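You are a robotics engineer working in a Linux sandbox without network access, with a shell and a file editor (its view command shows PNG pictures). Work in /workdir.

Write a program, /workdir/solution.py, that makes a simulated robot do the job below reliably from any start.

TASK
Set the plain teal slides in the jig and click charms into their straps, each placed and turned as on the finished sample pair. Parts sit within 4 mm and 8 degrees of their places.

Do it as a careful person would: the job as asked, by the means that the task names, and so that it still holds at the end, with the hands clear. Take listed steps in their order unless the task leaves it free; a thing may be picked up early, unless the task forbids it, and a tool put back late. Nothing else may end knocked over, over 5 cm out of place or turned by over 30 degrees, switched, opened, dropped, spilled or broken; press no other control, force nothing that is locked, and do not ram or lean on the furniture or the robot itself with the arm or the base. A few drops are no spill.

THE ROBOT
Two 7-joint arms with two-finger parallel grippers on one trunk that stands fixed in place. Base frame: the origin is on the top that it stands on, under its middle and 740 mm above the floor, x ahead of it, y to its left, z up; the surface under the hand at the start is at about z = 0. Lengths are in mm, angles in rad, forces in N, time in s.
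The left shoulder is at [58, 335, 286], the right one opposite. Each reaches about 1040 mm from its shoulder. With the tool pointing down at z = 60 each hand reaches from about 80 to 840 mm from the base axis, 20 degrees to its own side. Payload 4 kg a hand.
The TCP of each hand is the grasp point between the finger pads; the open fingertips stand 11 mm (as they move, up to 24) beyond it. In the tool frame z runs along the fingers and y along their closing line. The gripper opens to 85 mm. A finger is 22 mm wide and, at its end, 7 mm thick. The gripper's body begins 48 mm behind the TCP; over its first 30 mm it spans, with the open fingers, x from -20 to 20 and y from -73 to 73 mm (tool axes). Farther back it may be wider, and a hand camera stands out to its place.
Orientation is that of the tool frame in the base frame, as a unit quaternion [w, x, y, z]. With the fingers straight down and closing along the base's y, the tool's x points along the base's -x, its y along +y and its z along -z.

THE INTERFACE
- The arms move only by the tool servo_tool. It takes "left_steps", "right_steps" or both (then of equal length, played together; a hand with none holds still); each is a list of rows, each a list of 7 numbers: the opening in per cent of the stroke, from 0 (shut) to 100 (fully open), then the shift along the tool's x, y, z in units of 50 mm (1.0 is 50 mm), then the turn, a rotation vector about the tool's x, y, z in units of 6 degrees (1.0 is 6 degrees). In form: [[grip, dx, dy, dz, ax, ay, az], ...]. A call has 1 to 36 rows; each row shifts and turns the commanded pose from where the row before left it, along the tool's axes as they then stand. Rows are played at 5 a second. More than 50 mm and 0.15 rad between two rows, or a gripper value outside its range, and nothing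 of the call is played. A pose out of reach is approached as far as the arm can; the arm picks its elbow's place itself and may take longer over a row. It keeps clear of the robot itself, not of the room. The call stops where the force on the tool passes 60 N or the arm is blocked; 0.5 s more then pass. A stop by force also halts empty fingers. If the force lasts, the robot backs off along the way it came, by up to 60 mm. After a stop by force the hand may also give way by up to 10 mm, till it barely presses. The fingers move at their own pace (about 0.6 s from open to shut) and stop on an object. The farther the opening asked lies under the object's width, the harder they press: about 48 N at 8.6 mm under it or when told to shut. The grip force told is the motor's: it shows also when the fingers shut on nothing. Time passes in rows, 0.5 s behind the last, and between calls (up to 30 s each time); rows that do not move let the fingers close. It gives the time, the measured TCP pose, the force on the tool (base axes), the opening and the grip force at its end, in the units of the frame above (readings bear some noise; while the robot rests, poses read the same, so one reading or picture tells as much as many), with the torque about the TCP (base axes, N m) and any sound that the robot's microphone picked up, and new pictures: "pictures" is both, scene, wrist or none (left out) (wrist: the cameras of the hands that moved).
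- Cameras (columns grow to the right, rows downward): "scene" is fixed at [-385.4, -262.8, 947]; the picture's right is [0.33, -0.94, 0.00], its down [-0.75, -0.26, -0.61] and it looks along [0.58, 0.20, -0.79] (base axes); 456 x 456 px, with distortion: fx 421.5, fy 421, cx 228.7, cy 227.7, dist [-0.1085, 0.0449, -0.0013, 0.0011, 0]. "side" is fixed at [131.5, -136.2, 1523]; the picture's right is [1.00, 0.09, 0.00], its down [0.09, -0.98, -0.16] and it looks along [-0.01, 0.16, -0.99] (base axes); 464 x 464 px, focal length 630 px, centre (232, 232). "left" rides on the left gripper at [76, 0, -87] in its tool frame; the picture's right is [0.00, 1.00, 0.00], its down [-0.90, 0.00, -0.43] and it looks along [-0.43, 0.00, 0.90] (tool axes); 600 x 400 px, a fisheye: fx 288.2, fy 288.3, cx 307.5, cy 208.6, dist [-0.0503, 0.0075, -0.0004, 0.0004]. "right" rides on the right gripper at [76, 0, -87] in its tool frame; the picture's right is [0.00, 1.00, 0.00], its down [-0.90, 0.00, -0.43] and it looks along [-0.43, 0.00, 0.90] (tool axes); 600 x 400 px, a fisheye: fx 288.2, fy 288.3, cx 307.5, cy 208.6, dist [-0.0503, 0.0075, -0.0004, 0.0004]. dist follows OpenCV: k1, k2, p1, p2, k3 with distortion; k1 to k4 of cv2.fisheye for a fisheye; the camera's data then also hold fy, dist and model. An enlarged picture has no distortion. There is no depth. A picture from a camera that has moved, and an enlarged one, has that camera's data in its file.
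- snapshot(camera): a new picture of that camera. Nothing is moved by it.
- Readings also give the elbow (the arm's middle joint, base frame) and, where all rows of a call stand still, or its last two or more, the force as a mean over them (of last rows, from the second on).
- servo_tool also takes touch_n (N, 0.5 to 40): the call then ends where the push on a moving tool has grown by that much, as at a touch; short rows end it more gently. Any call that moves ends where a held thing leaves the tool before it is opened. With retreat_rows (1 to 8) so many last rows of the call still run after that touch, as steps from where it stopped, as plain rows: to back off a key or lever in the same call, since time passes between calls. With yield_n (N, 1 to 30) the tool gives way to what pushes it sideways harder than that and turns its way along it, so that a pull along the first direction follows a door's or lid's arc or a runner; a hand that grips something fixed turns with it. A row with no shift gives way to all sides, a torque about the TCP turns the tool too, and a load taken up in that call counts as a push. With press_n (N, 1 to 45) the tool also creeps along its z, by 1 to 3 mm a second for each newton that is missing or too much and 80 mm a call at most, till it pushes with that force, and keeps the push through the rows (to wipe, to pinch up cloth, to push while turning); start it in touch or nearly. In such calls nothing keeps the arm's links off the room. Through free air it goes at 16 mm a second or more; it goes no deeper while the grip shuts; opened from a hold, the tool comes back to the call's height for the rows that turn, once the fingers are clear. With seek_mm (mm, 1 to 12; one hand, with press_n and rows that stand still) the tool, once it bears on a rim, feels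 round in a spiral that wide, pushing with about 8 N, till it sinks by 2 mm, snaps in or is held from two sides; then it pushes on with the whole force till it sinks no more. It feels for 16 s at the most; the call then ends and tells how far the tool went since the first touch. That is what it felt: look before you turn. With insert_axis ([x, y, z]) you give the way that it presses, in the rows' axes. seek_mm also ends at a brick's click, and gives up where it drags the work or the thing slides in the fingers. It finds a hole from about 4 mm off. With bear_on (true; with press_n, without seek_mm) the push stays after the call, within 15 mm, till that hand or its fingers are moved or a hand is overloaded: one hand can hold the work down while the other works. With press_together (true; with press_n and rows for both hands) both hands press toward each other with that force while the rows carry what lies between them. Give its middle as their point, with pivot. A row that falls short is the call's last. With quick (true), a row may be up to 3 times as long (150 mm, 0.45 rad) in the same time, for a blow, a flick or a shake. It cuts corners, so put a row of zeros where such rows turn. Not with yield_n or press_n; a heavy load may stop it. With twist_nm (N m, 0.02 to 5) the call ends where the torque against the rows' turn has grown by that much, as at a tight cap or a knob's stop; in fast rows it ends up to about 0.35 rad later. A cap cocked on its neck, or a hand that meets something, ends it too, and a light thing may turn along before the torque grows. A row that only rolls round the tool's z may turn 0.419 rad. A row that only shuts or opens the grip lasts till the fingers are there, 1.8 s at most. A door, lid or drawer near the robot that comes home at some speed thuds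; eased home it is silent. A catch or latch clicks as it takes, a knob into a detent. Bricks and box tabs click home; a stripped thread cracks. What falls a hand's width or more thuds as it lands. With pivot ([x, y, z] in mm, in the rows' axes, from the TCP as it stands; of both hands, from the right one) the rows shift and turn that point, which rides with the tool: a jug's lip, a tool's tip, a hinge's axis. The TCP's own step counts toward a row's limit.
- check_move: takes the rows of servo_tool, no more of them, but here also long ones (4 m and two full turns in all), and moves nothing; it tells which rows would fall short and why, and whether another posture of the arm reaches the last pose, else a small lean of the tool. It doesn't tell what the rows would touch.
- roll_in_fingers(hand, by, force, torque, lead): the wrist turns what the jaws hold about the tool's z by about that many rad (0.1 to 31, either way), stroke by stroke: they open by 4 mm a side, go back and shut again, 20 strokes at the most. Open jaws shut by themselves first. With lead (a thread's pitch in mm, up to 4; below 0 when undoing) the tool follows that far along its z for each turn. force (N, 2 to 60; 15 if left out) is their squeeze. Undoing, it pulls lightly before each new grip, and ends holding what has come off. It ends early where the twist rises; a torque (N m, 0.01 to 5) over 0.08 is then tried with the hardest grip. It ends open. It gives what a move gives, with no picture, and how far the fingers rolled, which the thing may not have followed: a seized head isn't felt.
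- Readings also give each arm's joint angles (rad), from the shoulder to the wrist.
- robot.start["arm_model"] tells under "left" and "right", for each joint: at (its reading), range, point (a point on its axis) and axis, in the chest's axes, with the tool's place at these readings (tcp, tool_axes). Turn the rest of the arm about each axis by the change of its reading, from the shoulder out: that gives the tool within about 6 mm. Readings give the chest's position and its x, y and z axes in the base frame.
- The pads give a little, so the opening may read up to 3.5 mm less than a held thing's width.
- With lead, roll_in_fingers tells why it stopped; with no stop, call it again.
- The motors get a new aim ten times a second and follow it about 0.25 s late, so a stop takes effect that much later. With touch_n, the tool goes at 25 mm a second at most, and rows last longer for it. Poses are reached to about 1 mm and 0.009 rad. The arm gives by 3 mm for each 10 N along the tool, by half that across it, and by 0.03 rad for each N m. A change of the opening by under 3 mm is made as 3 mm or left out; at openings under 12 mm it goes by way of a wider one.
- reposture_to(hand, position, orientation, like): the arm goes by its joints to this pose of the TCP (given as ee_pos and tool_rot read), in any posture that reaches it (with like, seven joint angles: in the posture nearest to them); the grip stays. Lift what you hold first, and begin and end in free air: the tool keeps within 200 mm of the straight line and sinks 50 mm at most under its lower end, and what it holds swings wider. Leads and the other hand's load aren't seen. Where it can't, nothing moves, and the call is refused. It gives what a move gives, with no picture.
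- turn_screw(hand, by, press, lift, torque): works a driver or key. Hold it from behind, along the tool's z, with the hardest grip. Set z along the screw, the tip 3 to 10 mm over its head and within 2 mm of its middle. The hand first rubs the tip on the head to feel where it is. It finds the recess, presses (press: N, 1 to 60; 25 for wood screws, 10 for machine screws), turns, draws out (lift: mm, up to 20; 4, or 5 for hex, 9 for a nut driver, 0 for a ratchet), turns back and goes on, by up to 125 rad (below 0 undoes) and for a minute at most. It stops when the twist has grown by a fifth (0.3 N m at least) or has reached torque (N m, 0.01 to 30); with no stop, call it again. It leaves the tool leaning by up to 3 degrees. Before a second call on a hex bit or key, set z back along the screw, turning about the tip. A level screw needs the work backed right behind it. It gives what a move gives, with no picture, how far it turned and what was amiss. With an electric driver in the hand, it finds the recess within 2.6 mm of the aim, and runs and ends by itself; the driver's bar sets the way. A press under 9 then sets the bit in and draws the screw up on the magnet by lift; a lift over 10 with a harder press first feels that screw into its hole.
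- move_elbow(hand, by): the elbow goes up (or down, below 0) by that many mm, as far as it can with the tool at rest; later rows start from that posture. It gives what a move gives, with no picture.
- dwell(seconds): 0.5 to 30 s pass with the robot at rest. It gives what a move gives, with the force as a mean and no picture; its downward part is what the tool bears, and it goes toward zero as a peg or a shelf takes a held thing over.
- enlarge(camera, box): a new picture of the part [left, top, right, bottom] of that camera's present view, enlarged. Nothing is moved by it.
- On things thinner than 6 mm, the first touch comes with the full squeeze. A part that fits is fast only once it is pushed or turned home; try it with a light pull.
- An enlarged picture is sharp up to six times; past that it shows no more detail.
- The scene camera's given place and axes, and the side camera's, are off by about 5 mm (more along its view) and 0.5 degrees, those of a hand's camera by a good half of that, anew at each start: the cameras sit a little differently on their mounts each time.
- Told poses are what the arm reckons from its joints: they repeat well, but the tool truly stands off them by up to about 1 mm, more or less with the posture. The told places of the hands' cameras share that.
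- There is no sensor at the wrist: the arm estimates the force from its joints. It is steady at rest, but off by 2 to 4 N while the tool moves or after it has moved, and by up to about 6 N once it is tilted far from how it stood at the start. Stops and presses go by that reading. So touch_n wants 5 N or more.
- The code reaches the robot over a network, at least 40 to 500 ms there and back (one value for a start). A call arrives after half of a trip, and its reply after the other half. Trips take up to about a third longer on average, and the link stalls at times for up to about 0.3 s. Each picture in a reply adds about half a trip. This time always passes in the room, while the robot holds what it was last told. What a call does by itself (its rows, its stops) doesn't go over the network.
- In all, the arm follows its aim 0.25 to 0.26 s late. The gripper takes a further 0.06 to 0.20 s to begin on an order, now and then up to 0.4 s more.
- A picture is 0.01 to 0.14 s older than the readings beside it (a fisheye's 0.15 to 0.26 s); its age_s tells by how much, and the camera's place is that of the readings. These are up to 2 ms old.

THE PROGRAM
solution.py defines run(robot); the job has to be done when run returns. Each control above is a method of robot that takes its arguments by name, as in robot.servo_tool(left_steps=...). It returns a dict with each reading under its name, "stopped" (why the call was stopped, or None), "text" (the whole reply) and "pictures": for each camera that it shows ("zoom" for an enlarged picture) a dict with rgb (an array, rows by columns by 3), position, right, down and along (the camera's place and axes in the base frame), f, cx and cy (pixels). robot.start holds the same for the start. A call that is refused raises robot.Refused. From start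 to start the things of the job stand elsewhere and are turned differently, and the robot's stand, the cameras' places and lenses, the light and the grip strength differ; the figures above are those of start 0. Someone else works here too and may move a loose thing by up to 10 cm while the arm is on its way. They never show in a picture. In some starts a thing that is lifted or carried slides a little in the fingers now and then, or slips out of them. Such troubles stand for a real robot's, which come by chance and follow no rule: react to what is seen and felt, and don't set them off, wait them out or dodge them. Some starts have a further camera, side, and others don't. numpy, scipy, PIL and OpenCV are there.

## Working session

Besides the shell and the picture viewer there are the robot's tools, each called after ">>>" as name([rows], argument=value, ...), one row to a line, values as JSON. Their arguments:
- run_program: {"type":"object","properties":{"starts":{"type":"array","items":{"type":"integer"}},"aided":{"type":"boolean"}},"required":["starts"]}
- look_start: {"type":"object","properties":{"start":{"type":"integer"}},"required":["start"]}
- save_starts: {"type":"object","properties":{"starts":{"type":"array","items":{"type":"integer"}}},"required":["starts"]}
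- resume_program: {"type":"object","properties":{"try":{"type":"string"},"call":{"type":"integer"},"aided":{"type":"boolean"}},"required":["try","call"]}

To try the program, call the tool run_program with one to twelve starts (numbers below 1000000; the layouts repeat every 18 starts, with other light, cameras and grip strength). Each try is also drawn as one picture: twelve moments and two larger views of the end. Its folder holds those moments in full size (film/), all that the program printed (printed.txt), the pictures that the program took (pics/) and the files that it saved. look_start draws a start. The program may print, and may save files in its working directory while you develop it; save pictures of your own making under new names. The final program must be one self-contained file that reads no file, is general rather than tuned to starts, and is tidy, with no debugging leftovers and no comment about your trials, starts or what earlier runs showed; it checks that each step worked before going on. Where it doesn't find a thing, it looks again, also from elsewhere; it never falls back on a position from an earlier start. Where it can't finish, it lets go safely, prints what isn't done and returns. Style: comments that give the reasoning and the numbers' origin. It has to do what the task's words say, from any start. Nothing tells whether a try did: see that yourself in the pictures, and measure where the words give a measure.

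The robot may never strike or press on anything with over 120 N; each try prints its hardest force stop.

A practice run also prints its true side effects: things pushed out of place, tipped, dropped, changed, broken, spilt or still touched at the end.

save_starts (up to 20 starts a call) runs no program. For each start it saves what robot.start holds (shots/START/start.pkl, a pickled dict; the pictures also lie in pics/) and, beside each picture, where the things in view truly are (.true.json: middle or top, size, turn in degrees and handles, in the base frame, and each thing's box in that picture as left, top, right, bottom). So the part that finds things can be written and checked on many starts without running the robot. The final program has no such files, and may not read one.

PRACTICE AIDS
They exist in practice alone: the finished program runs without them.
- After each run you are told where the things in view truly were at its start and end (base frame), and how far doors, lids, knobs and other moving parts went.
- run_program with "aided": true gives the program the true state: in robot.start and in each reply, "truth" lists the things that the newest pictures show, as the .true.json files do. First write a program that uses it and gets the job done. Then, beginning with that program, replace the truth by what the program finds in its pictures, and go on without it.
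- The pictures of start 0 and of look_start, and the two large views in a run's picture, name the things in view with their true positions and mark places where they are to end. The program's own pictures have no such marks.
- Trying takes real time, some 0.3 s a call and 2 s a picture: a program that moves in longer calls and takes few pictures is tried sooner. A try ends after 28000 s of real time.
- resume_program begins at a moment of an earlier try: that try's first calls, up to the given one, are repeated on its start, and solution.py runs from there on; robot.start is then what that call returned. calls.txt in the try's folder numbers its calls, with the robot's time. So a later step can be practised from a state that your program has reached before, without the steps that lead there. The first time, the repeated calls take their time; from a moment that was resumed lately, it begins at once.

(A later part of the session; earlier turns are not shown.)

```bash
cd /workdir && cat dev/d_dev.py dev/d_seat.py dev/sim.py dev/sims.sh dev/mk.sh; tail -30 /tmp/sim/a_7.txt
```

```text
# ---- dev only
import pickle, time, traceback, os
np.set_printoptions(precision=1, suppress=True, linewidth=200)
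LIMIT = 420
DEV = dict(link=None, n=0, calls=0, t0=time.time(), views=[])
def note(*a):
    print('%4d %5.0f' % (DEV['calls'], DEV['link'].state['clock'] if DEV['link'] else 0), *[getattr(x, 'name', type(x).__name__) if isinstance(x, Solid) else x for x in [round(float(y), 2) if isinstance(y, float) else y for y in a]], flush=True)
def keep(view, e, pose):
    DEV['views'].append(dict(call=DEV['calls'], rgb=cv2.imencode('.jpg', np.clip(view.rgb, 0, 255).astype(np.uint8), [1, 93])[1], f=view.f, c=view.centre, cam=view.pose, e=e, pose=pose))
_call = Link.call
def call(self, control, **k):
    DEV['link'] = self; DEV['calls'] += 1
    if self.state['clock'] > LIMIT: raise RuntimeError('dev time limit')
    r = _call(self, control, **k)
    if r.get('truth') and control == 'enlarge': DEV['truth'] = r['truth']
    h = [l for l in r['text'].split('\n') if 'heard' in l]
    if r.get('stopped') and 'as was asked' not in str(r['stopped']) or h: note('  >', control, r.get('stopped'), h)
    return r
Link.call = call
_look = Hand.look
def look(self, point, radius):
    v = _look(self, point, radius); keep(v, None, point); return v
Hand.look = look
_inspect = Hand.inspect
def inspect(self, point, radius, distance, others=()):
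    try: v = _inspect(self, point, radius, distance, others)
    except Trouble as t: note('inspect failed', self.name, point, round(radius), t); raise
    if radius > 60: note('inspect', self.name, point, round(radius))
    return v
Hand.inspect = inspect
_search_flat = search_flat
def search_flat(edges, view, centre, z):
    f = _search_flat(edges, view, centre, z); note('flat', pos(f[0][0]), deg(yaw_of(f[0][0])).round(1), [round(float(s), 2) for _, s in f]); return f
def truth(*words):
    for t in DEV.get('truth', []):
        if all(w in t['name'] for w in words): note('    truth', t['name'], t['centre'], t.get('yaw'), t.get('tilt'))
_misfit = Job.misfit
def misfit(self, slide):
    try: return _misfit(self, slide)
    finally: truth('plain', Slide.FEET[slide.side].lower())
Job.misfit = misfit
_confirm = Job.confirm
def confirm(self, hand, thing):
    try: return _confirm(self, hand, thing)
    except Trouble:
        note('    thought', pos(thing.pose)); truth(thing.name.split()[0]); raise
Job.confirm = confirm
_run = run
def run(robot):
    try: _run(robot)
    except Exception: traceback.print_exc(); print(traceback.format_exc())
    finally:
        note('real', round(time.time() - DEV['t0']), 'cpu', round(time.process_time()))
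        pickle.dump(DEV['views'], open('views.pkl', 'wb'))
Job.fill = lambda self, socket: None
Job.check = lambda self, side: []
"""python dev/sim.py layout [seed] [slip]: the job's planning against a kinematic stand-in, with the truth for vision."""
import sys,pickle,time,os,traceback
os.environ['OMP_NUM_THREADS']=os.environ['OPENBLAS_NUM_THREADS']='1'
for p in 'p1_geom p2_parts p3_vision p4_motion p5_things p6_survey p7_plan p8_job'.split():
    exec(compile(open(f'/workdir/dev/{p}.py').read(),f'/workdir/dev/{p}.py','exec'))
from scipy.spatial import ConvexHull
np.set_printoptions(precision=2,suppress=True,linewidth=200)
TRUTH=pickle.load(open('/workdir/data/truth.pkl','rb'))
QUIET=False
def note(*a):
    if not QUIET: print('%4d %5.0f'%(SIM.calls,SIM.clock),*[getattr(x,'name',type(x).__name__) if isinstance(x,Solid) else x for x in [round(float(y),2) if isinstance(y,float) else y for y in a]],flush=True)
def keep(*a): pass
@lru_cache(None)
def rests(name):
    sh=SHAPES[name]; P=np.vstack([sh.skin]+[at_height(sh.rim,z) for z in(0,HEAD)]); h=ConvexHull(P); com=np.r_[sh.rim.mean(0),3.9]; out=[]
    for eq,tri in zip(h.equations,h.simplices):
        n=eq[:3]; foot=com-n*(n@com+eq[3]); A=np.vstack([P[tri].T,np.ones(3)]); w=np.linalg.lstsq(A,np.r_[foot,1],rcond=None)[0]
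        if w.min()>-0.02 and not any(n@m>0.995 for m,_ in out): out.append((n,-eq[3]))
    return out
def rest_pose(name,xy,rng,tilt=None,yaw=None,mid=None):
    R_=rests(name); sh=SHAPES[name]; opts=[]
    for n,d in R_:
        R=turn(np.cross(n,-EZ)+1e-9*EX,np.arccos(np.clip(-n[2],-1,1)))
        c=rng.random()*(60 if tilt is None else 1)+(d*4 if tilt is None else abs(deg(np.arccos(np.clip(R[2,2],-1,1)))-tilt)+3*abs(d+R[2,2]*0.85-mid))
        opts.append((c,R,d))
    _,R,d=min(opts,key=lambda o:o[0])
    a=rng.uniform(0,6.28) if yaw is None or np.hypot(R[0,0],R[1,0])<0.3 else rad(yaw)-np.arctan2(R[1,0],R[0,0])
    return pose_of(turn(EZ,a)@R,(*xy,d))
class Sim:
    class Refused(Exception): pass
    def __init__(s,k,seed=0,slip=0):
        s.start=pickle.load(open(f'/workdir/shots/{k}/start.pkl','rb')); s.rng=np.random.default_rng(seed); s.slip=slip; st=s.start
        chest=pose_of(Rotation.from_matrix(np.transpose(st["chest axes"])).as_matrix(),st["chest position"])
        s.arm={h:Arm(st['arm_model'][h],chest) for h in('left','right')}
        for h in s.arm: s.arm[h].low,s.arm[h].high=np.transpose(st['arm_model'][h]['range'])
        pass; s.q={h:np.array(st[f'{h}_joint angles']) for h in s.arm}
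        s.aim={h:s.tool(h) for h in s.arm}; s.gap={h:85. for h in s.arm}; s.width={h:0 for h in s.arm}; s.clock=0; s.calls=0; s.t={}
        T=TRUTH[k]; by=lambda w:[t for t in T if w in t['name']]
        J=(np.array(by('charm rack')[0]['centre'])-(5,-205,7)) if by('charm rack') else np.array(by('finished left')[0]['centre'])-(265,53,38) if by('finished left') else np.array(by('sample sign')[0]['centre'])-(274,-220,46)
        s.J=J; P=pose_of(p=J); s.things={'jig':[Jig(P)],'rack':[Rack(P@shift(5,-205,0))],'sign':[Sign(P@flat_pose(274,-220,0,np.pi/2))],'slide':[]}
        s.things['rack'][0].taken=norm(Rack.HOLES[:,None,:2]-[(50,25),(100,-25)]).min(1)<1
        for side,w in((1,'left'),(-1,'right')):
            t=by(f'plain teal {w}')[0]; a=Slide(flat_pose(*t['centre'][:2],0,rad(t['yaw']+90)),side); pass
            b=Slide(P@shift(265,53*side,0),side); b.finished=True; s.things['slide']+=[a,b]
        for n in SHAPES:
            s.things[n]=[]
            for t in by(n):
                for i in range(200):
                    p=rest_pose(n,t['centre'][:2],s.rng,t['tilt'] if i<100 else None,t['yaw'] if seed==0 and i==0 else None,t['centre'][2])
                    if t['tilt']<8 and t['centre'][2]>12: p=moved(p,EZ*(14-p[2,3]))
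                    if t['tilt']<8 or min(b.distance_to(carry(p,SHAPES[n].skin)).min() for b in(s.things['jig'][0],s.things['rack'][0]))>-1.5: break
                s.things[n].append(Charm(SHAPES[n],p))
        s.start.update(s.reply())
    def tool(s,h): return s.arm[h].forward(s.q[h][None])[0][0]
    def reply(s,text='',stopped=None):
        s.calls+=1; r=dict(text=text,stopped=stopped,clock=s.clock)
        if s.clock>4000: raise RuntimeError('time')
        for h in s.arm:
            T=s.tool(h); r.update({f'{h}_ee_pos':pos(T),f'{h}_tool_rot':np.roll(Rotation.from_matrix(rot(T)).as_quat(),1),f'{h}_joint angles':s.q[h].copy(),f'{h}_finger_gap':s.gap[h],f'{h}_force':np.zeros(3),f'{h}_gripper_force':48*(s.width[h]>0)})
        return r
    def spend(s,what,t): s.clock+=t; s.t[what]=s.t.get(what,0)+t
    def snapshot(s,camera): return dict(pictures=pickle.load(open('/workdir/shots/%d/start.pkl'%K,'rb'))['pictures'],text='')
    def check_move(s,**k): s.spend('check',.3); return s.reply()
    def servo_tool(s,touch_n=None,press_n=None,**k):
        (h,rows),=[(n[:-6],np.array(v)) for n,v in k.items() if n.endswith('_steps')]; a=s.arm[h]; s.spend('servo',.8)
        assert len(rows)<=36 and norm(rows[:,1:4]).max()<=1.0001 and rad(6)*norm(rows[:,4:]).max()<=0.1501,rows
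        hand=next(x for x in JOB.hands if x.name==h)
        for r in rows:
            s.aim[h]=s.aim[h]@pose_of(from_rotvec(rad(6)*r[4:]),50*r[1:4]); q=s.q[h]
            for _ in range(3): q=np.clip(a.settle(q[None],s.aim[h][None],2)[0][0],a.low,a.high)
            s.spend('servo',max(.2,np.abs(q-s.q[h]).max()/1.0)); s.q[h]=q
            if r[0]*.85>s.width[h]+1: s.width[h]=0
            s.gap[h]=max(r[0]*.85,s.width[h])
            if hand.load and s.width[h] and norm(r[1:4])>.3 and s.rng.random()<s.slip:
                hand.load.drop=pos(s.aim[h]).copy(); s.width[h]=0; s.gap[h]=r[0]*.85; s.aim[h]=s.tool(h); note('SLIP')
                return s.reply(stopped='the held thing left the tool')
        if norm(pos(s.tool(h))-pos(s.aim[h]))>3: s.aim[h]=s.tool(h); note('SIM: fell short',h,s.q[h])
        return s.reply('heard: snap' if press_n and press_n>25 else '')
    def move_elbow(s,hand,by):
        a,q,T=s.arm[hand],s.q[hand],s.tool(hand)[None]; z=lambda q:a.joints(q[None])[0,1,2]; z0=z(q)
        for _ in range(300):
            _,ax,pt=a.forward(q[None]); Jm=np.concatenate([np.cross(ax,pos(T)[:,None]-pt)/300,ax],2)[0]; n=np.linalg.svd(Jm.T)[2][-1]*.03
            c=[a.settle((q+sg*n)[None],T,2)[0][0] for sg in(1,-1)]; c=max(c,key=lambda c:z(c)*np.sign(by))
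            if (z(c)-z(q))*np.sign(by)<0.01 or abs(z(c)-z0)>abs(by) or np.minimum(c-a.low,a.high-c).min()<0.02: break
            q=c
        s.spend('elbow',1+np.abs(q-s.q[hand]).max()/.4); s.q[hand]=q; return s.reply()
    def reposture_to(s,hand,position,orientation,like):
        T=pose_of(Rotation.from_quat(np.roll(orientation,-1)).as_matrix(),position); q=s.arm[hand].settle(np.array([like]),T[None],8)[0][0]
        s.spend('reposture',1+np.abs(q-s.q[hand]).max()/.33); s.q[hand]=q; s.aim[hand]=T; return s.reply()
# ---- truth for vision
class Blind:
    def __init__(s,eye,point,radius): s.eye,s.point,s.radius=eye,point,radius
    def hsv(s,P):
        ok=(norm(P-s.point)<s.radius)&~((P[...,1]<SIM.J[1]-440)&(P[...,0]>SIM.J[0]-130)); return 0*ok,0*ok,1.*ok
Hand.look=lambda self,point,radius:(SIM.spend('look',.4),Blind(pos(self.pose@self.mount),point,radius))[1]
Hand.calibrate=lambda self:True
def _find(self,name,confirm,near):
    c=[t for t in SIM.things[name] if t not in self.room.solids]
    if not c: raise Missing(name)
    t=min(c,key=lambda t:norm(pos(t.pose)-near))
    if name in SHAPES: self.look(pos(t.pose),32,225,2)
    else:
        r=max(140,norm(np.array(CUES[name].size))/2+25); self.look(pos(t.pose),r,2.2*r,1+(name=='sign'))
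    if name in('jig','rack'): self.bases.append(t)
    return self.room.add(t)
Survey.find=_find
def _read(self,sample):
    self.look_at_strap(sample); names={1:'flower fish heart star',-1:'fish heart star flower'}[sample.side].split()
    for n,h in zip(names,HOLES): self.room.add(Charm(SHAPES[n],sample.pose@flat_pose(*(h+MAT*EZ),-np.pi/2)))
    return [(SHAPES[n],flat_pose(*h,-np.pi/2)) for n,h in zip(names,HOLES)]
Survey.read_sample=_read
Job.refit=lambda self,*a,**k:True
Job.check=lambda self,side:(self.survey.look_at_strap(self.slides[side]),[])[1]
def fit_pose(edges,views,pose,*a,**k): return pose,1.0
_take=Job.take
def take(self,hold,thing,*a,**k):
    so=hold.hand.set_opening
    def set_opening(o):
        if o<hold.width-1: SIM.width[hold.hand.name]=hold.width if thing in self.charms else 48
        so(o)
    hold.hand.set_opening=set_opening
    try: return _take(self,hold,thing,*a,**k)
    finally: del hold.hand.set_opening
Job.take=take
_forget=Job.forget
def forget(self,thing):
    held=thing in self.charms; _forget(self,thing); T=thing.pose
    if held and (hasattr(thing,'drop') or T[2,3]<40):
        for i in range(100):
            p=rest_pose(thing.shape.name,T[:2,3]+SIM.rng.normal(size=2)*(3+i/2+10*hasattr(thing,'drop')),SIM.rng); sk=carry(p,thing.skin)
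            if self.room.distance(sk,self.hands).min()>0: break
            if hasattr(thing,'drop') and self.room.distance(sk,(*self.hands,self.rack)).min()>0 and self.rack.distance_to(sk).max()<0.1: p=moved(p,14*EZ); break
        thing.pose=p
    elif not held and T[2,3]>12: thing.pose=flat_pose(*T[:2,3],0,yaw_of(T))
    thing.__dict__.pop('drop',0)
Job.forget=forget
_init=Job.__init__
def init(self,robot):
    global JOB; JOB=self; _init(self,robot)
Job.__init__=init
_leg=Hand.leg
def leg(self,goal):
    r=_leg(self,goal)
    if r is None:
        posture=self.arm.posture(goal[None],self.q[4]/2)[0][0]
        SIM.fails=getattr(SIM,'fails',0)+1
        print('NOWAY',self.name,'q',self.q,'to',posture,pos(self.aim).round(),pos(goal).round(),'clear',self.clearance(np.array([self.aim,goal])),self.arm_clearance(np.array([self.q,posture])))
        for path in islice(self.routes(goal,posture),8):
            qs=self.arm.follow(self.q,path); n=len(self.foresee(path)); why='limit'
            if n<len(qs)-1:
                b=self.arm.links(qs[n+1][None])[0]; d=[((s.distance_to(b[:,:3],200.)-b[:,3]).min().round(),type(s).__name__,pos(getattr(s,'pose',np.eye(4))).round()) for s in self.room.solids if s not in(self,*self.stand,self.load)]
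                why=min(d,key=lambda x:x[0]),self.arm_clearance(qs[n+1][None])
            print('    ',n,len(path),round(pos(path)[:,2].max()),qs[n],why)
        if SIM.fails>int(os.environ.get('MAXFAIL',12)): raise RuntimeError('too many')
    return r
Hand.leg=leg
_travel=Hand.travel
def travel(self,goal):
    try: return _travel(self,goal)
    except Trouble as t:
        if "can't reach" in str(t): q,sl=self.arm.posture(goal[None]); print('SIM unreachable',self.name,pos(goal),goal[:3,2],q[0],sl,self.arm_clearance(q),[h.parked for h in JOB.hands])
        raise
Hand.travel=travel
def play(k,seed=0,slip=0):
    global SIM,K; K=k; SIM=Sim(k,seed,slip); t=time.process_time()
    try: run(SIM)
    except Exception: traceback.print_exc(file=sys.stdout)
    print(f'#### layout {k} seed {seed}: clock {SIM.clock:.0f} calls {SIM.calls} cpu {time.process_time()-t:.0f}',{a:round(b) for a,b in SIM.t.items()},flush=True)
if __name__=='__main__':
    play(int(sys.argv[1]),int(sys.argv[2]) if len(sys.argv)>2 else 0,float(sys.argv[3]) if len(sys.argv)>3 else 0)
#!/bin/bash
# dev/sims.sh tag seed slip layouts...
t=$1; s=$2; p=$3; shift 3; mkdir -p /tmp/sim
echo "$@" | tr ' ' '\n' | xargs -P 2 -I{} sh -c "python /workdir/dev/sim.py {} $s $p > /tmp/sim/${t}_{}.txt 2>&1"
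for k in "$@"; do grep -h "NOWAY\|Setback\|SIM\|Not done\|Error\|####\|relocate" /tmp/sim/${t}_$k.txt | cut -c1-220 | uniq -c | sed 's/^ *1 //'; done
#!/bin/bash
cd /workdir/dev; cat "$@" > ../solution.py
    self.persist(self.fill, socket)
    ~~~~~~~~~~~~^^^^^^^^^^^^^^^^^^^
  File "/workdir/dev/p8_job.py", line 400, in persist
    return step(*arguments)
  File "/workdir/dev/p8_job.py", line 377, in fill
    self.bring(socket, near or charms)
    ~~~~~~~~~~^^^^^^^^^^^^^^^^^^^^^^^^
  File "/workdir/dev/p8_job.py", line 326, in bring
    self.hand_over(charm, *plan)
    ~~~~~~~~~~~~~~^^^^^^^^^^^^^^
  File "/workdir/dev/p8_job.py", line 306, in hand_over
    give.hand.park()
    ~~~~~~~~~~~~~~^^
  File "/workdir/dev/p4_motion.py", line 471, in park
    self.travel(self.arm.forward(posture[None])[0][0])
    ~~~~~~~~~~~^^^^^^^^^^^^^^^^^^^^^^^^^^^^^^^^^^^^^^^
  File "/workdir/dev/sim.py", line 159, in travel
    try: return _travel(self,goal)
                ~~~~~~~^^^^^^^^^^^
  File "/workdir/dev/p4_motion.py", line 443, in travel
    if self.head_for(goal):
       ~~~~~~~~~~~~~^^^^^^
  File "/workdir/dev/p4_motion.py", line 427, in head_for
    if (path := self.leg(goal)) is None:
                ~~~~~~~~^^^^^^
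  File "/workdir/dev/sim.py", line 154, in leg
    if SIM.fails>int(os.environ.get('MAXFAIL',12)): raise RuntimeError('too many')
                                                    ^^^^^^^^^^^^^^^^^^^^^^^^^^^^^^
RuntimeError: too many
#### layout 7 seed 0: clock 305 calls 163 cpu 63 {'check': 16, 'servo': 265, 'look': 18, 'elbow': 6}
```

```bash
cd /workdir && grep -v "^  File\|^    [a-z~^]" /tmp/sim/a_7.txt | cut -c1-230 | head -70
```

```text
  13    23 slide -1 False [249. 434.   0.] -14.0
  15    28 slide 1 True [575. 298.   0.] 0.0
  17    31 slide -1 True [575. 192.   0.] 0.0
  19    35 slide 1 False [189. 668.   0.] 52.0
  68   126 take right slide right -0.7 lean 21.0 width 78.0
  75   139 shut 0.0 48.0 48.0
  80   148 seat short 0.0
  84   154 misfit right slide [0. 0. 0.] 0.0 abs [310. 192.   9.] [310. 245.   0.]
  84   154 take left slide left -0.61 lean 8.0 width 78.0
  92   173 shut 0.0 48.0 48.0
  97   182 seat short 0.0
 101   188 misfit left slide [0. 0. 0.] 0.0 abs [310. 298.   9.] [310. 245.   0.]
 101   188 ===== the heart charm on the left slide
 101   188 plan: direct to left slide
 101   188 take heart charm left 0.44 lean 44.0 width 23.0
 108   205 shut 0.0 23.0 48.0
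 113   214 insert short 0.0 [0. 0. 0.] [0. 0. 0.]
 115   218 offset 1.2 0.0
 120   225 press 20 [ 0. -0. -3.] [0. 0. 0.] 0
 121   227 press 28 [ 0. -0. -3.] [0. 0. 0.] 1
 122   229 ===== the heart charm on the right slide
 122   229 plan: relocate
 122   229 take heart charm left 0.63 lean 0.0 width 22.6
 128   239 shut 0.0 22.63 48.0
 142   266 plan: handover to right slide
 142   266 take heart charm left 0.93 lean 0.0 width 6.0
 150   282 shut 0.0 6.0 48.0
 153   288 take heart charm right 1.95 lean 45.0 width 20.5
 159   300 shut 0.0 20.45 48.0
NOWAY left q [1.67 0.81 0.03 1.78 0.87 1.04 0.63] to [ 0.    0.25  0.    0.6  -0.    1.8   0.5 ] [235. -90.  89.] [546. 329. 628.] clear [11.13 16.  ] [16. 16.]
NOWAY left q [1.67 0.81 0.03 1.78 0.87 1.04 0.63] to [ 0.84  0.4   0.    1.8  -0.    0.95  0.63] [235. -90.  89.] [338.  21. 179.] clear [11.13  5.44] [16.   -4.63]
NOWAY left q [1.67 0.81 0.03 1.78 0.87 1.04 0.63] to [ 0.84  0.4   0.    1.8  -0.    0.95  0.56] [235. -90.  89.] [338.  21. 179.] clear [11.13  1.51] [16.   -4.63]
     5 16 180 [1.51 0.58 0.03 1.72 0.64 1.19 0.76] ((np.float64(-11.0), 'Hand', array([295., -80.,  83.])), array([-10.96]))
NOWAY left q [1.67 0.81 0.03 1.78 0.87 1.04 0.63] to [ 0.84  0.4   0.    1.8  -0.    0.95  0.5 ] [235. -90.  89.] [338.  21. 179.] clear [11.13 -2.12] [16.   -4.63]
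     5 17 180 [1.53 0.59 0.03 1.72 0.65 1.19 0.75] ((np.float64(-6.0), 'Hand', array([295., -80.,  83.])), array([-5.96]))
NOWAY left q [1.67 0.81 0.03 1.78 0.87 1.04 0.63] to [ 0.    0.25  0.    0.6  -0.    1.8   0.  ] [235. -90.  89.] [546. 329. 628.] clear [11.13 16.  ] [16. 16.]
NOWAY left q [1.67 0.81 0.03 1.78 0.87 1.04 0.63] to [ 0.84  0.4   0.    1.8  -0.    0.95  0.63] [235. -90.  89.] [338.  21. 179.] clear [11.13  5.45] [16.   -4.63]
NOWAY left q [1.67 0.81 0.03 1.78 0.87 1.04 0.63] to [ 0.84  0.4   0.    1.8  -0.    0.95  0.31] [235. -90.  89.] [338.  21. 179.] clear [11.13 -8.49] [16.   -4.63]
     5 18 180 [1.55 0.62 0.03 1.67 0.64 1.22 0.73] ((np.float64(-9.0), 'Hand', array([295., -80.,  83.])), array([-9.1]))
     5 18 180 [1.54 0.59 0.03 1.72 0.66 1.19 0.73] ((np.float64(-3.0), 'Hand', array([295., -80.,  83.])), array([-2.95]))
NOWAY left q [1.67 0.81 0.03 1.78 0.87 1.04 0.63] to [ 0.84  0.4   0.    1.8  -0.    0.95  0.  ] [235. -90.  89.] [338.  21. 179.] clear [ 11.13 -12.53] [16.   -4.64]
     3 18 179 [1.56 0.75 0.04 1.72 0.69 1.07 0.56] ((np.float64(-4.0), 'Hand', array([295., -80.,  83.])), array([-3.88]))
     3 18 179 [1.56 0.75 0.04 1.73 0.69 1.07 0.56] ((np.float64(-4.0), 'Hand', array([295., -80.,  83.])), array([-3.65]))
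     4 19 179 [1.56 0.7  0.04 1.71 0.67 1.12 0.6 ] ((np.float64(-8.0), 'Hand', array([295., -80.,  83.])), array([-8.02]))
     5 20 180 [1.57 0.62 0.03 1.67 0.65 1.22 0.7 ] ((np.float64(-6.0), 'Hand', array([295., -80.,  83.])), array([-6.25]))
     6 20 180 [1.52 0.58 0.05 1.72 0.61 1.18 0.65] ((np.float64(-11.0), 'Hand', array([295., -80.,  83.])), array([-10.65]))
NOWAY left q [1.67 0.81 0.03 1.78 0.87 1.04 0.63] to [ 0.    0.25  0.    0.6  -0.    1.8   1.  ] [235. -90.  89.] [546. 329. 628.] clear [11.13 16.  ] [16. 16.]
NOWAY left q [1.67 0.81 0.03 1.78 0.87 1.04 0.63] to [ 0.84  0.4   0.    1.8  -0.    0.95  0.63] [235. -90.  89.] [338.  21. 179.] clear [11.13  5.44] [16.   -4.63]
NOWAY left q [1.67 0.81 0.03 1.78 0.87 1.04 0.63] to [ 0.84  0.4   0.    1.8  -0.    0.95  0.81] [235. -90.  89.] [338.  21. 179.] clear [11.13  1.9 ] [16.   -4.63]
NOWAY left q [1.61 0.63 0.   1.73 0.77 1.2  0.81] to [ 0.84  0.4   0.    1.8  -0.    0.95  1.  ] [243. -80. 180.] [338.  21. 179.] clear [16.   -4.02] [16.   -4.63]
     2 11 179 [1.47 0.58 0.   1.74 0.63 1.16 0.84] ((np.float64(-15.0), 'Hand', array([295., -80.,  83.])), array([-14.84]))
     2 11 180 [1.47 0.57 0.   1.73 0.62 1.18 0.86] ((np.float64(-14.0), 'Hand', array([295., -80.,  83.])), array([-13.78]))
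NOWAY left q [1.61 0.63 0.   1.73 0.77 1.2  0.81] to [ 0.    0.25  0.    0.6  -0.    1.8  -0.5 ] [243. -80. 180.] [546. 329. 628.] clear [16. 16.] [16. 16.]
Traceback (most recent call last):
RuntimeError: too many
#### layout 7 seed 0: clock 305 calls 163 cpu 63 {'check': 16, 'servo': 265, 'look': 18, 'elbow': 6}
```

>>> run_program(starts=[0,14,3,9], aided=true)

```text
start 0: the program ran to its end; ended at 342 s after 193 calls; force stops 0; side effects: none; picture: runs/028_start0/film.png
truly, at the start (base frame, mm): plain teal left-foot slide middle [387.0, 458.0, 30.0], turned 146.0 degrees; plain teal right-foot slide middle [234.0, 222.0, 30.0], turned -100.0 degrees; star charm middle [66.0, -211.0, 9.0], turned -134.0 degrees; heart charm middle [291.0, -288.0, 8.0], turned -41.0 degrees; fish charm middle [163.0, -286.0, 7.0], turned -37.0 degrees; flower charm middle [457.0, -95.0, 9.0], turned 46.0 degrees; flower charm middle [351.0, -90.0, 9.0], turned -42.0 degrees; star charm middle [247.0, -239.0, 9.0], turned -37.0 degrees; heart charm middle [155.0, -52.0, 11.0], turned -153.0 degrees; fish charm middle [190.0, -90.0, 7.0], turned -72.0 degrees; sample sign middle [584.0, -175.0, 46.0], turned -90.0 degrees; cloud charm middle [415.0, -186.0, 15.0], turned -150.0 degrees; sandal strap middle [485.0, -520.0, 35.0], turned -95.0 degrees; finished left-foot sample middle [575.0, 98.0, 38.0], turned -90.0 degrees; leaf charm middle [365.0, -135.0, 15.0], turned -75.0 degrees; left-foot massage sole middle [315.0, -445.0, 15.0], turned -92.0 degrees
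truly, at the end (base frame, mm): plain teal left-foot slide middle [312.0, 98.0, 39.0], turned -90.0 degrees; plain teal right-foot slide middle [312.0, -9.0, 39.0], turned -90.0 degrees; star charm middle [66.0, -211.0, 9.0], turned -134.0 degrees; heart charm middle [291.0, -288.0, 8.0], turned -41.0 degrees; fish charm middle [163.0, -286.0, 7.0], turned -37.0 degrees; flower charm middle [457.0, -95.0, 9.0], turned 46.0 degrees; flower charm middle [351.0, -90.0, 9.0], turned -42.0 degrees; star charm middle [247.0, -239.0, 9.0], turned -37.0 degrees; heart charm middle [155.0, -52.0, 11.0], turned -153.0 degrees; fish charm middle [190.0, -90.0, 7.0], turned -72.0 degrees
he fish charm on the left slide
 149   268 ===== the fish charm on the right slide
 152   271 inspect left [309.4  -8.7  37. ] 135
 152   271 refit right slide [-0.2 -0.4  0. ] [-0.   0.   0.6] 0.87 269 0
 152   271 refit Jig [ 0.3  0.7 -0. ] [-0. -0. -0.] 0.82 393 0
 152   271 misfit right slide [-1.2 -1.7  0. ] 0.18 abs [309.2  -9.1   9. ] [310.4  45.7   0. ]
 152   271     truth plain teal right-foot slide [310.0, -9.0, 39.0] -90.0 0
 152   271 take right slide left -0.07 lean 0.0 width 78.0
 156   279 refit right slide [ 1.7 -0.4 -1.8] [ 1.  -1.8  0.2] 0.96 219 0
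 159   286 shut 0.78 48.8 12.3
 163   290 refit right slide [-0.6  0.1  2.8] [-0.5  2.  -0. ] 0.91 198 0
 165   295 seat short 3.53
 170   302 inspect left [312.1  -7.7  37. ] 135
 170   302 refit right slide [0.7 0.1 0. ] [ 0.   0.  -0.6] 0.88 270 0
 170   302 refit Jig [ 0.  -0.4 -0. ] [-0.   0.  -0.1] 0.88 401 0
 170   302 misfit right slide [ 2.4  0.1 -0. ] -0.29 abs [312.8  -7.6   9. ] [310.4  45.3  -0. ]
 170   302     truth plain teal right-foot slide [313.0, -8.0, 39.0] -90.0 0
 170   302 take right slide left -0.07 lean 0.0 width 78.0
 174   309 refit right slide [ 1.2 -0.7 -1.9] [ 0.9 -1.7  0.8] 0.95 220 0
 177   316 shut 0.67 48.8 12.6
 181   320 refit right slide [-0.8  0.2  2.8] [-0.6  1.9  0.1] 0.93 212 0
 183   324 seat short 3.68
 188   332 inspect left [311.5  -8.4  37. ] 135
 188   332 refit right slide [-0.2 -0.7 -0. ] [-0.  -0.  -0.4] 0.85 271 0
 188   332 refit Jig [-0.3  0.2 -0. ] [-0.  0.  0.] 0.87 375 0
 188   332 misfit right slide [ 1.2 -1.6  0. ] 0.37 abs [311.3  -9.2   9. ] [310.1  45.5  -0. ]
 188   332     truth plain teal right-foot slide [312.0, -9.0, 39.0] -90.0 0
 191   336 inspect left [311.3  98.6  37. ] 135
 191   336 refit left slide [-0.2 -0.1 -0. ] [-0. -0. -0.] 0.9 271 0
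 191   336 refit Jig [-0.3 -0.6 -0. ] [-0.  0.  0.] 0.86 380 0
 191   336 misfit left slide [1.3 0.6 0. ] -0.17 abs [311.1  98.5   9. ] [309.8  44.9  -0. ]
 191   336     truth plain teal left-foot slide [312.0, 98.0, 39.0] -90.0 0
Not done: the heart charm on the left slide is not clicked in; the heart charm on the right slide is not clicked in; the flower charm on the left slide is not clicked in; the flower charm on the right slide is not clicked in; the star charm on the left slide is not clicked in; the star charm on the right slide is not clicked in; the fish charm on the left slide is not clicked in; the fish charm on the right slide is not clicked in.
 193   342 real 559 cpu 63

start 14: the program ran to its end; ended at 353 s after 200 calls; force stops 0; side effects: none; picture: runs/028_start14/film.png
truly, at the start (base frame, mm): plain teal left-foot slide middle [258.0, 350.0, 30.0], turned 45.0 degrees; plain teal right-foot slide middle [249.0, 135.0, 30.0], turned -82.0 degrees; star charm middle [123.0, -259.0, 9.0], turned -46.0 degrees; heart charm middle [504.0, -257.0, 8.0], turned -115.0 degrees; fish charm middle [395.0, -189.0, 7.0], turned 159.0 degrees; flower charm middle [69.0, -64.0, 9.0], turned 20.0 degrees; flower charm middle [193.0, -360.0, 9.0], turned 5.0 degrees; star charm middle [380.0, -357.0, 9.0], turned 162.0 degrees; heart charm middle [124.0, -119.0, 11.0], turned -119.0 degrees; fish charm middle [315.0, -194.0, 9.0], turned -27.0 degrees; finished left-foot sample middle [575.0, -2.0, 38.0], turned -90.0 degrees; finished right-foot sample middle [575.0, -108.0, 38.0], turned -90.0 degrees; cloud charm middle [415.0, -286.0, 15.0], turned -150.0 degrees; leaf charm middle [365.0, -235.0, 15.0], turned -75.0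 degrees; charm rack middle [315.0, -260.0, 7.0], turned -90.0 degrees; sample sign middle [584.0, -275.0, 46.0], turned -90.0 degrees
truly, at the end (base frame, mm): plain teal left-foot slide middle [312.0, -3.0, 39.0], turned -90.0 degrees; plain teal right-foot slide middle [311.0, -107.0, 39.0], turned -90.0 degrees; star charm middle [123.0, -259.0, 9.0], turned -46.0 degrees; heart charm middle [504.0, -257.0, 8.0], turned -115.0 degrees; fish charm middle [395.0, -189.0, 7.0], turned 159.0 degrees; flower charm middle [69.0, -64.0, 9.0], turned 20.0 degrees; flower charm middle [193.0, -360.0, 9.0], turned 5.0 degrees; star charm middle [380.0, -357.0, 9.0], turned 162.0 degrees; heart charm middle [124.0, -119.0, 11.0], turned -119.0 degrees; fish charm middle [315.0, -194.0, 9.0], turned -27.0 degrees
== the flower charm on the right slide
 174   311 ===== the flower charm on the left slide
 174   311 ===== the star charm on the right slide
 174   311 ===== the star charm on the left slide
 174   311 ===== the fish charm on the right slide
 174   311 ===== the fish charm on the left slide
 174   311 ===== the heart charm on the right slide
 174   311 ===== the heart charm on the left slide
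 174   311 ===== the flower charm on the right slide
 174   311 ===== the flower charm on the left slide
 174   311 ===== the star charm on the right slide
 174   311 ===== the star charm on the left slide
 174   311 ===== the fish charm on the right slide
 174   311 ===== the fish charm on the left slide
 177   315 inspect right [ 310.8 -108.2   37. ] 135
 177   315 refit right slide [ 0.4  0.1 -0. ] [ 0.  -0.  -0.1] 0.8 271 0
 177   315 refit Jig [-0.   0.6 -0. ] [-0.  -0.  -0.1] 0.97 313 0
 177   315 misfit right slide [0.1 0.8 0. ] -0.69 abs [ 311.2 -108.1    9. ] [311.2 -55.9  -0. ]
 177   315     truth plain teal right-foot slide [311.0, -107.0, 39.0] -90.0 0
 180   318 inspect right [312.5  -4.8  37. ] 135
 180   318 refit left slide [-0.2  0.8 -0. ] [-0.   0.  -0.3] 0.83 270 0
 180   318 refit Jig [-0.4  0.  -0. ] [ 0. -0. -0.] 0.91 357 0
 180   318 misfit left slide [ 1.3 -1.1  0. ] -0.38 abs [312.2  -4.    9. ] [310.8 -55.9  -0. ]
 180   318     truth plain teal left-foot slide [312.0, -3.0, 39.0] -91.0 0
 180   318 take left slide right -0.07 lean 0.0 width 78.0
 184   325 refit left slide [ 1.5 -0.8 -1.7] [ 0.2 -1.8  0.2] 0.94 217 0
 187   332 shut 0.86 48.0 12.0
 191   336 refit left slide [0.1 1.1 2.4] [0.2 1.1 0.4] 0.84 218 0
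 193   340 seat short 3.58
 198   347 inspect right [312.4  -3.7  37. ] 135
 198   347 refit left slide [-0.  -0.8 -0. ] [-0. -0.  0.] 0.89 269 0
 198   347 refit Jig [ 0.6 -0.7 -0. ] [0.  0.  0.1] 0.84 375 0
 198   347 misfit left slide [ 1.  -0.9  0. ] 0.08 abs [312.4  -4.5   9. ] [311.4 -56.6  -0. ]
 198   347     truth plain teal left-foot slide [312.0, -3.0, 39.0] -90.0 0
Not done: the heart charm on the right slide is not clicked in; the heart charm on the left slide is not clicked in; the flower charm on the right slide is not clicked in; the flower charm on the left slide is not clicked in; the star charm on the right slide is not clicked in; the star charm on the left slide is not clicked in; the fish charm on the right slide is not clicked in; the fish charm on the left slide is not clicked in.
 200   353 real 613 cpu 71

start 3: the program ran to its end; ended at 426 s after 216 calls; force stops 0; side effects: none; picture: runs/028_start3/film.png
truly, at the start (base frame, mm): plain teal left-foot slide middle [345.0, 476.0, 30.0], turned -168.0 degrees; plain teal right-foot slide middle [325.0, 211.0, 30.0], turned 82.0 degrees; star charm middle [139.0, -255.0, 9.0], turned 39.0 degrees; heart charm middle [141.0, 4.0, 8.0], turned -39.0 degrees; fish charm middle [268.0, -88.0, 7.0], turned 31.0 degrees; flower charm middle [462.0, -244.0, 9.0], turned 136.0 degrees; flower charm middle [243.0, -253.0, 9.0], turned -118.0 degrees; star charm middle [412.0, -92.0, 10.0], turned -1.0 degrees; heart charm middle [475.0, -121.0, 11.0], turned 50.0 degrees; fish charm middle [87.0, -207.0, 7.0], turned 126.0 degrees; finished left-foot sample middle [575.0, 98.0, 38.0], turned -90.0 degrees; cloud charm middle [415.0, -186.0, 15.0], turned -150.0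 degrees; sample sign middle [584.0, -175.0, 46.0], turned -90.0 degrees; finished right-foot sample middle [575.0, -8.0, 38.0], turned -90.0 degrees; leaf charm middle [365.0, -135.0, 15.0], turned -75.0 degrees; sandal strap middle [485.0, -520.0, 35.0], turned -95.0 degrees
truly, at the end (base frame, mm): plain teal left-foot slide middle [345.0, 476.0, 30.0], turned -168.0 degrees; plain teal right-foot slide middle [325.0, 211.0, 30.0], turned 82.0 degrees; star charm middle [139.0, -255.0, 9.0], turned 39.0 degrees; heart charm middle [141.0, 4.0, 8.0], turned -39.0 degrees; fish charm middle [268.0, -88.0, 7.0], turned 31.0 degrees; flower charm middle [462.0, -244.0, 9.0], turned 136.0 degrees; flower charm middle [243.0, -253.0, 9.0], turned -118.0 degrees; star charm middle [412.0, -92.0, 10.0], turned -1.0 degrees; heart charm middle [475.0, -121.0, 11.0], turned 50.0 degrees; fish charm middle [87.0, -207.0, 7.0], turned 126.0 degrees; charm rack middle [315.0, -160.0, 7.0], turned -90.0 degrees; leaf charm middle [365.0, -135.0, 15.0], turned -75.0 degrees; cloud charm middle [415.0, -186.0, 15.0], turned -150.0 degrees; left-foot massage sole middle [315.0, -445.0, 15.0], turned -92.0 degrees; small white knob middle [228.0, -561.0, 11.0], turned -90.0 degrees; ribbed green knob middle [276.0, -561.0, 11.0], turned -90.0 degrees
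        ~~~~~~~~~~~~~~^^^^^^^^^^^^^^^^^^^^^^^^^^^^^
                          box=[int(x) for x in box])["pictures"]["zoom"]
                          ^^^^^^^^^^^^^^^^^^^^^^^^^^
  File "solution.py", line 2144, in call
    if self.state['clock'] > LIMIT: raise RuntimeError('dev time limit')
                                    ^^^^^^^^^^^^^^^^^^^^^^^^^^^^^^^^^^^^
RuntimeError: dev time limit
Traceback (most recent call last):
  File "solution.py", line 2181, in run
    try: _run(robot)
         ~~~~^^^^^^^
  File "solution.py", line 2122, in run
    left = job.work()
  File "solution.py", line 2102, in work
    self.look_round()
    ~~~~~~~~~~~~~~~^^
  File "solution.py", line 1750, in look_round
    self.find_charms(shape, middle)
    ~~~~~~~~~~~~~~~~^^^^^^^^^^^^^^^
  File "solution.py", line 1767, in find_charms
    self.charms.append(self.survey.find(shape.name, partial(self.survey.charm_at, shape), near))
                       ~~~~~~~~~~~~~~~~^^^^^^^^^^^^^^^^^^^^^^^^^^^^^^^^^^^^^^^^^^^^^^^^^^^^^^^^
  File "solution.py", line 1358, in find
    return confirm(*spot)
  File "solution.py", line 1447, in charm_at
    views, best, least = self.look(point, 32, 225, 2), None, 0.55      # chance gives up to 0.5
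                         ~~~~~~~~~^^^^^^^^^^^^^^^^^^^
  File "solution.py", line 1311, in look
    views.append(hand.inspect(point, radius, distance, [*others, *views]))
                 ~~~~~~~~~~~~^^^^^^^^^^^^^^^^^^^^^^^^^^^^^^^^^^^^^^^^^^^^
  File "solution.py", line 2157, in inspect
    try: v = _inspect(self, point, radius, distance, others)
             ~~~~~~~~^^^^^^^^^^^^^^^^^^^^^^^^^^^^^^^^^^^^^^^
  File "solution.py", line 1049, in inspect
    return self.look(point, radius)
           ~~~~~~~~~^^^^^^^^^^^^^^^
  File "solution.py", line 2153, in look
    v = _look(self, point, radius); keep(v, None, point); return v
  File "solution.py", line 1011, in look
    picture = self.enlarge(carry(inv(self.pose), point[None])[0], radius)
  File "solution.py", line 1007, in enlarge
    return self.link.call("enlarge", camera=self.name,
           ~~~~~~~~~~~~~~^^^^^^^^^^^^^^^^^^^^^^^^^^^^^
  File "solution.py", line 2144, in call
    if self.state['clock'] > LIMIT: raise RuntimeError('dev time limit')
                                    ^^^^^^^^^^^^^^^^^^^^^^^^^^^^^^^^^^^^
RuntimeError: dev time limit

 217   426 real 735 cpu 183

start 9: the program ran to its end; ended at 280 s after 153 calls; force stops 0; side effects: none; picture: runs/028_start9/film.png
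truly, at the start (base frame, mm): plain teal left-foot slide middle [273.0, 442.0, 30.0], turned -65.0 degrees; plain teal right-foot slide middle [271.0, 238.0, 30.0], turned 83.0 degrees; star charm middle [118.0, 15.0, 9.0], turned 137.0 degrees; heart charm middle [362.0, -85.0, 6.0], turned -71.0 degrees; fish charm middle [107.0, -223.0, 7.0], turned -178.0 degrees; flower charm middle [348.0, -275.0, 9.0], turned -176.0 degrees; flower charm middle [242.0, -299.0, 9.0], turned 18.0 degrees; star charm middle [498.0, -120.0, 9.0], turned 107.0 degrees; heart charm middle [216.0, -90.0, 8.0], turned 159.0 degrees; fish charm middle [150.0, -114.0, 7.0], turned 176.0 degrees; sample sign middle [584.0, -175.0, 46.0], turned -90.0 degrees; cloud charm middle [415.0, -186.0, 15.0], turned -150.0 degrees; finished left-foot sample middle [575.0, 98.0, 38.0], turned -90.0 degrees; leaf charm middle [365.0, -135.0, 15.0], turned -75.0 degrees; charm rack middle [315.0, -160.0, 7.0], turned -90.0 degrees; finished right-foot sample middle [575.0, -8.0, 38.0], turned -90.0 degrees
truly, at the end (base frame, mm): plain teal left-foot slide middle [311.0, 98.0, 39.0], turned -90.0 degrees; plain teal right-foot slide middle [312.0, -7.0, 39.0], turned -90.0 degrees; star charm middle [118.0, 15.0, 9.0], turned 137.0 degrees; heart charm middle [362.0, -85.0, 6.0], turned -71.0 degrees; fish charm middle [107.0, -223.0, 7.0], turned -178.0 degrees; flower charm middle [348.0, -275.0, 9.0], turned -176.0 degrees; flower charm middle [242.0, -299.0, 9.0], turned 18.0 degrees; star charm middle [498.0, -120.0, 9.0], turned 107.0 degrees; heart charm middle [216.0, -90.0, 8.0], turned 159.0 degrees; fish charm middle [150.0, -114.0, 7.0], turned 176.0 degrees
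1 -1.2 -0.1] 0.85 231 0
 134   248 shut 1.29 48.5 12.6
 138   254 refit left slide [ 1.5 -1.6  3. ] [-0.9  1.7  0. ] 0.81 220 0
 140   258 seat short 3.54
 145   265 inspect left [311.4  98.   37. ] 135
 145   265 refit left slide [-1.2  1.3 -0. ] [ 0.  -0.  -0.5] 0.89 271 0
 145   265 refit Jig [-1.2  0.1 -0. ] [ 0.  -0.   0.1] 0.84 370 3
 145   265 misfit left slide [ 0.1  1.2 -0. ] -0.67 abs [310.1  99.3   9. ] [310.1  45.1  -0. ]
 145   265     truth plain teal left-foot slide [311.0, 98.0, 39.0] -90.0 0
 145   265 ===== the heart charm on the left slide
 145   265 ===== the heart charm on the right slide
 145   265 ===== the flower charm on the left slide
 145   265 ===== the flower charm on the right slide
 145   265 ===== the star charm on the left slide
 145   265 ===== the star charm on the right slide
 145   265 ===== the fish charm on the left slide
 145   265 ===== the fish charm on the right slide
 145   265 ===== the heart charm on the left slide
 145   265 ===== the heart charm on the right slide
 145   265 ===== the flower charm on the left slide
 145   265 ===== the flower charm on the right slide
 145   265 ===== the star charm on the left slide
 145   265 ===== the star charm on the right slide
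 145   265 ===== the fish charm on the left slide
 145   265 ===== the fish charm on the right slide
 148   269 inspect left [312.   -7.4  37. ] 135
 148   269 refit right slide [-0.3  0.7 -0. ] [0.  0.  0.2] 0.88 271 0
 148   269 refit Jig [ 0.4  0.6 -0. ] [-0. -0.  0.] 0.85 378 0
 148   269 misfit right slide [1.2 0.6 0. ] -0.15 abs [311.7  -6.7   9. ] [310.5  45.8  -0. ]
 148   269     truth plain teal right-foot slide [312.0, -7.0, 39.0] -90.0 0
 151   272 inspect left [310.1  99.3  37. ] 135
 151   272 refit left slide [ 0.3 -0.2 -0. ] [ 0. -0. -0.] 0.89 271 0
 151   272 refit Jig [-0.4 -0.8 -0. ] [ 0. -0. -0.] 0.79 346 6
 151   272 misfit left slide [0.4 1.2 0. ] -0.71 abs [310.4  99.1   9. ] [310.1  45.   -0. ]
 151   272     truth plain teal left-foot slide [311.0, 98.0, 39.0] -90.0 0
Not done: the heart charm on the left slide is not clicked in; the heart charm on the right slide is not clicked in; the flower charm on the left slide is not clicked in; the flower charm on the right slide is not clicked in; the star charm on the left slide is not clicked in; the star charm on the right slide is not clicked in; the fish charm on the left slide is not clicked in; the fish charm on the right slide is not clicked in.
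 153   280 real 441 cpu 69
```

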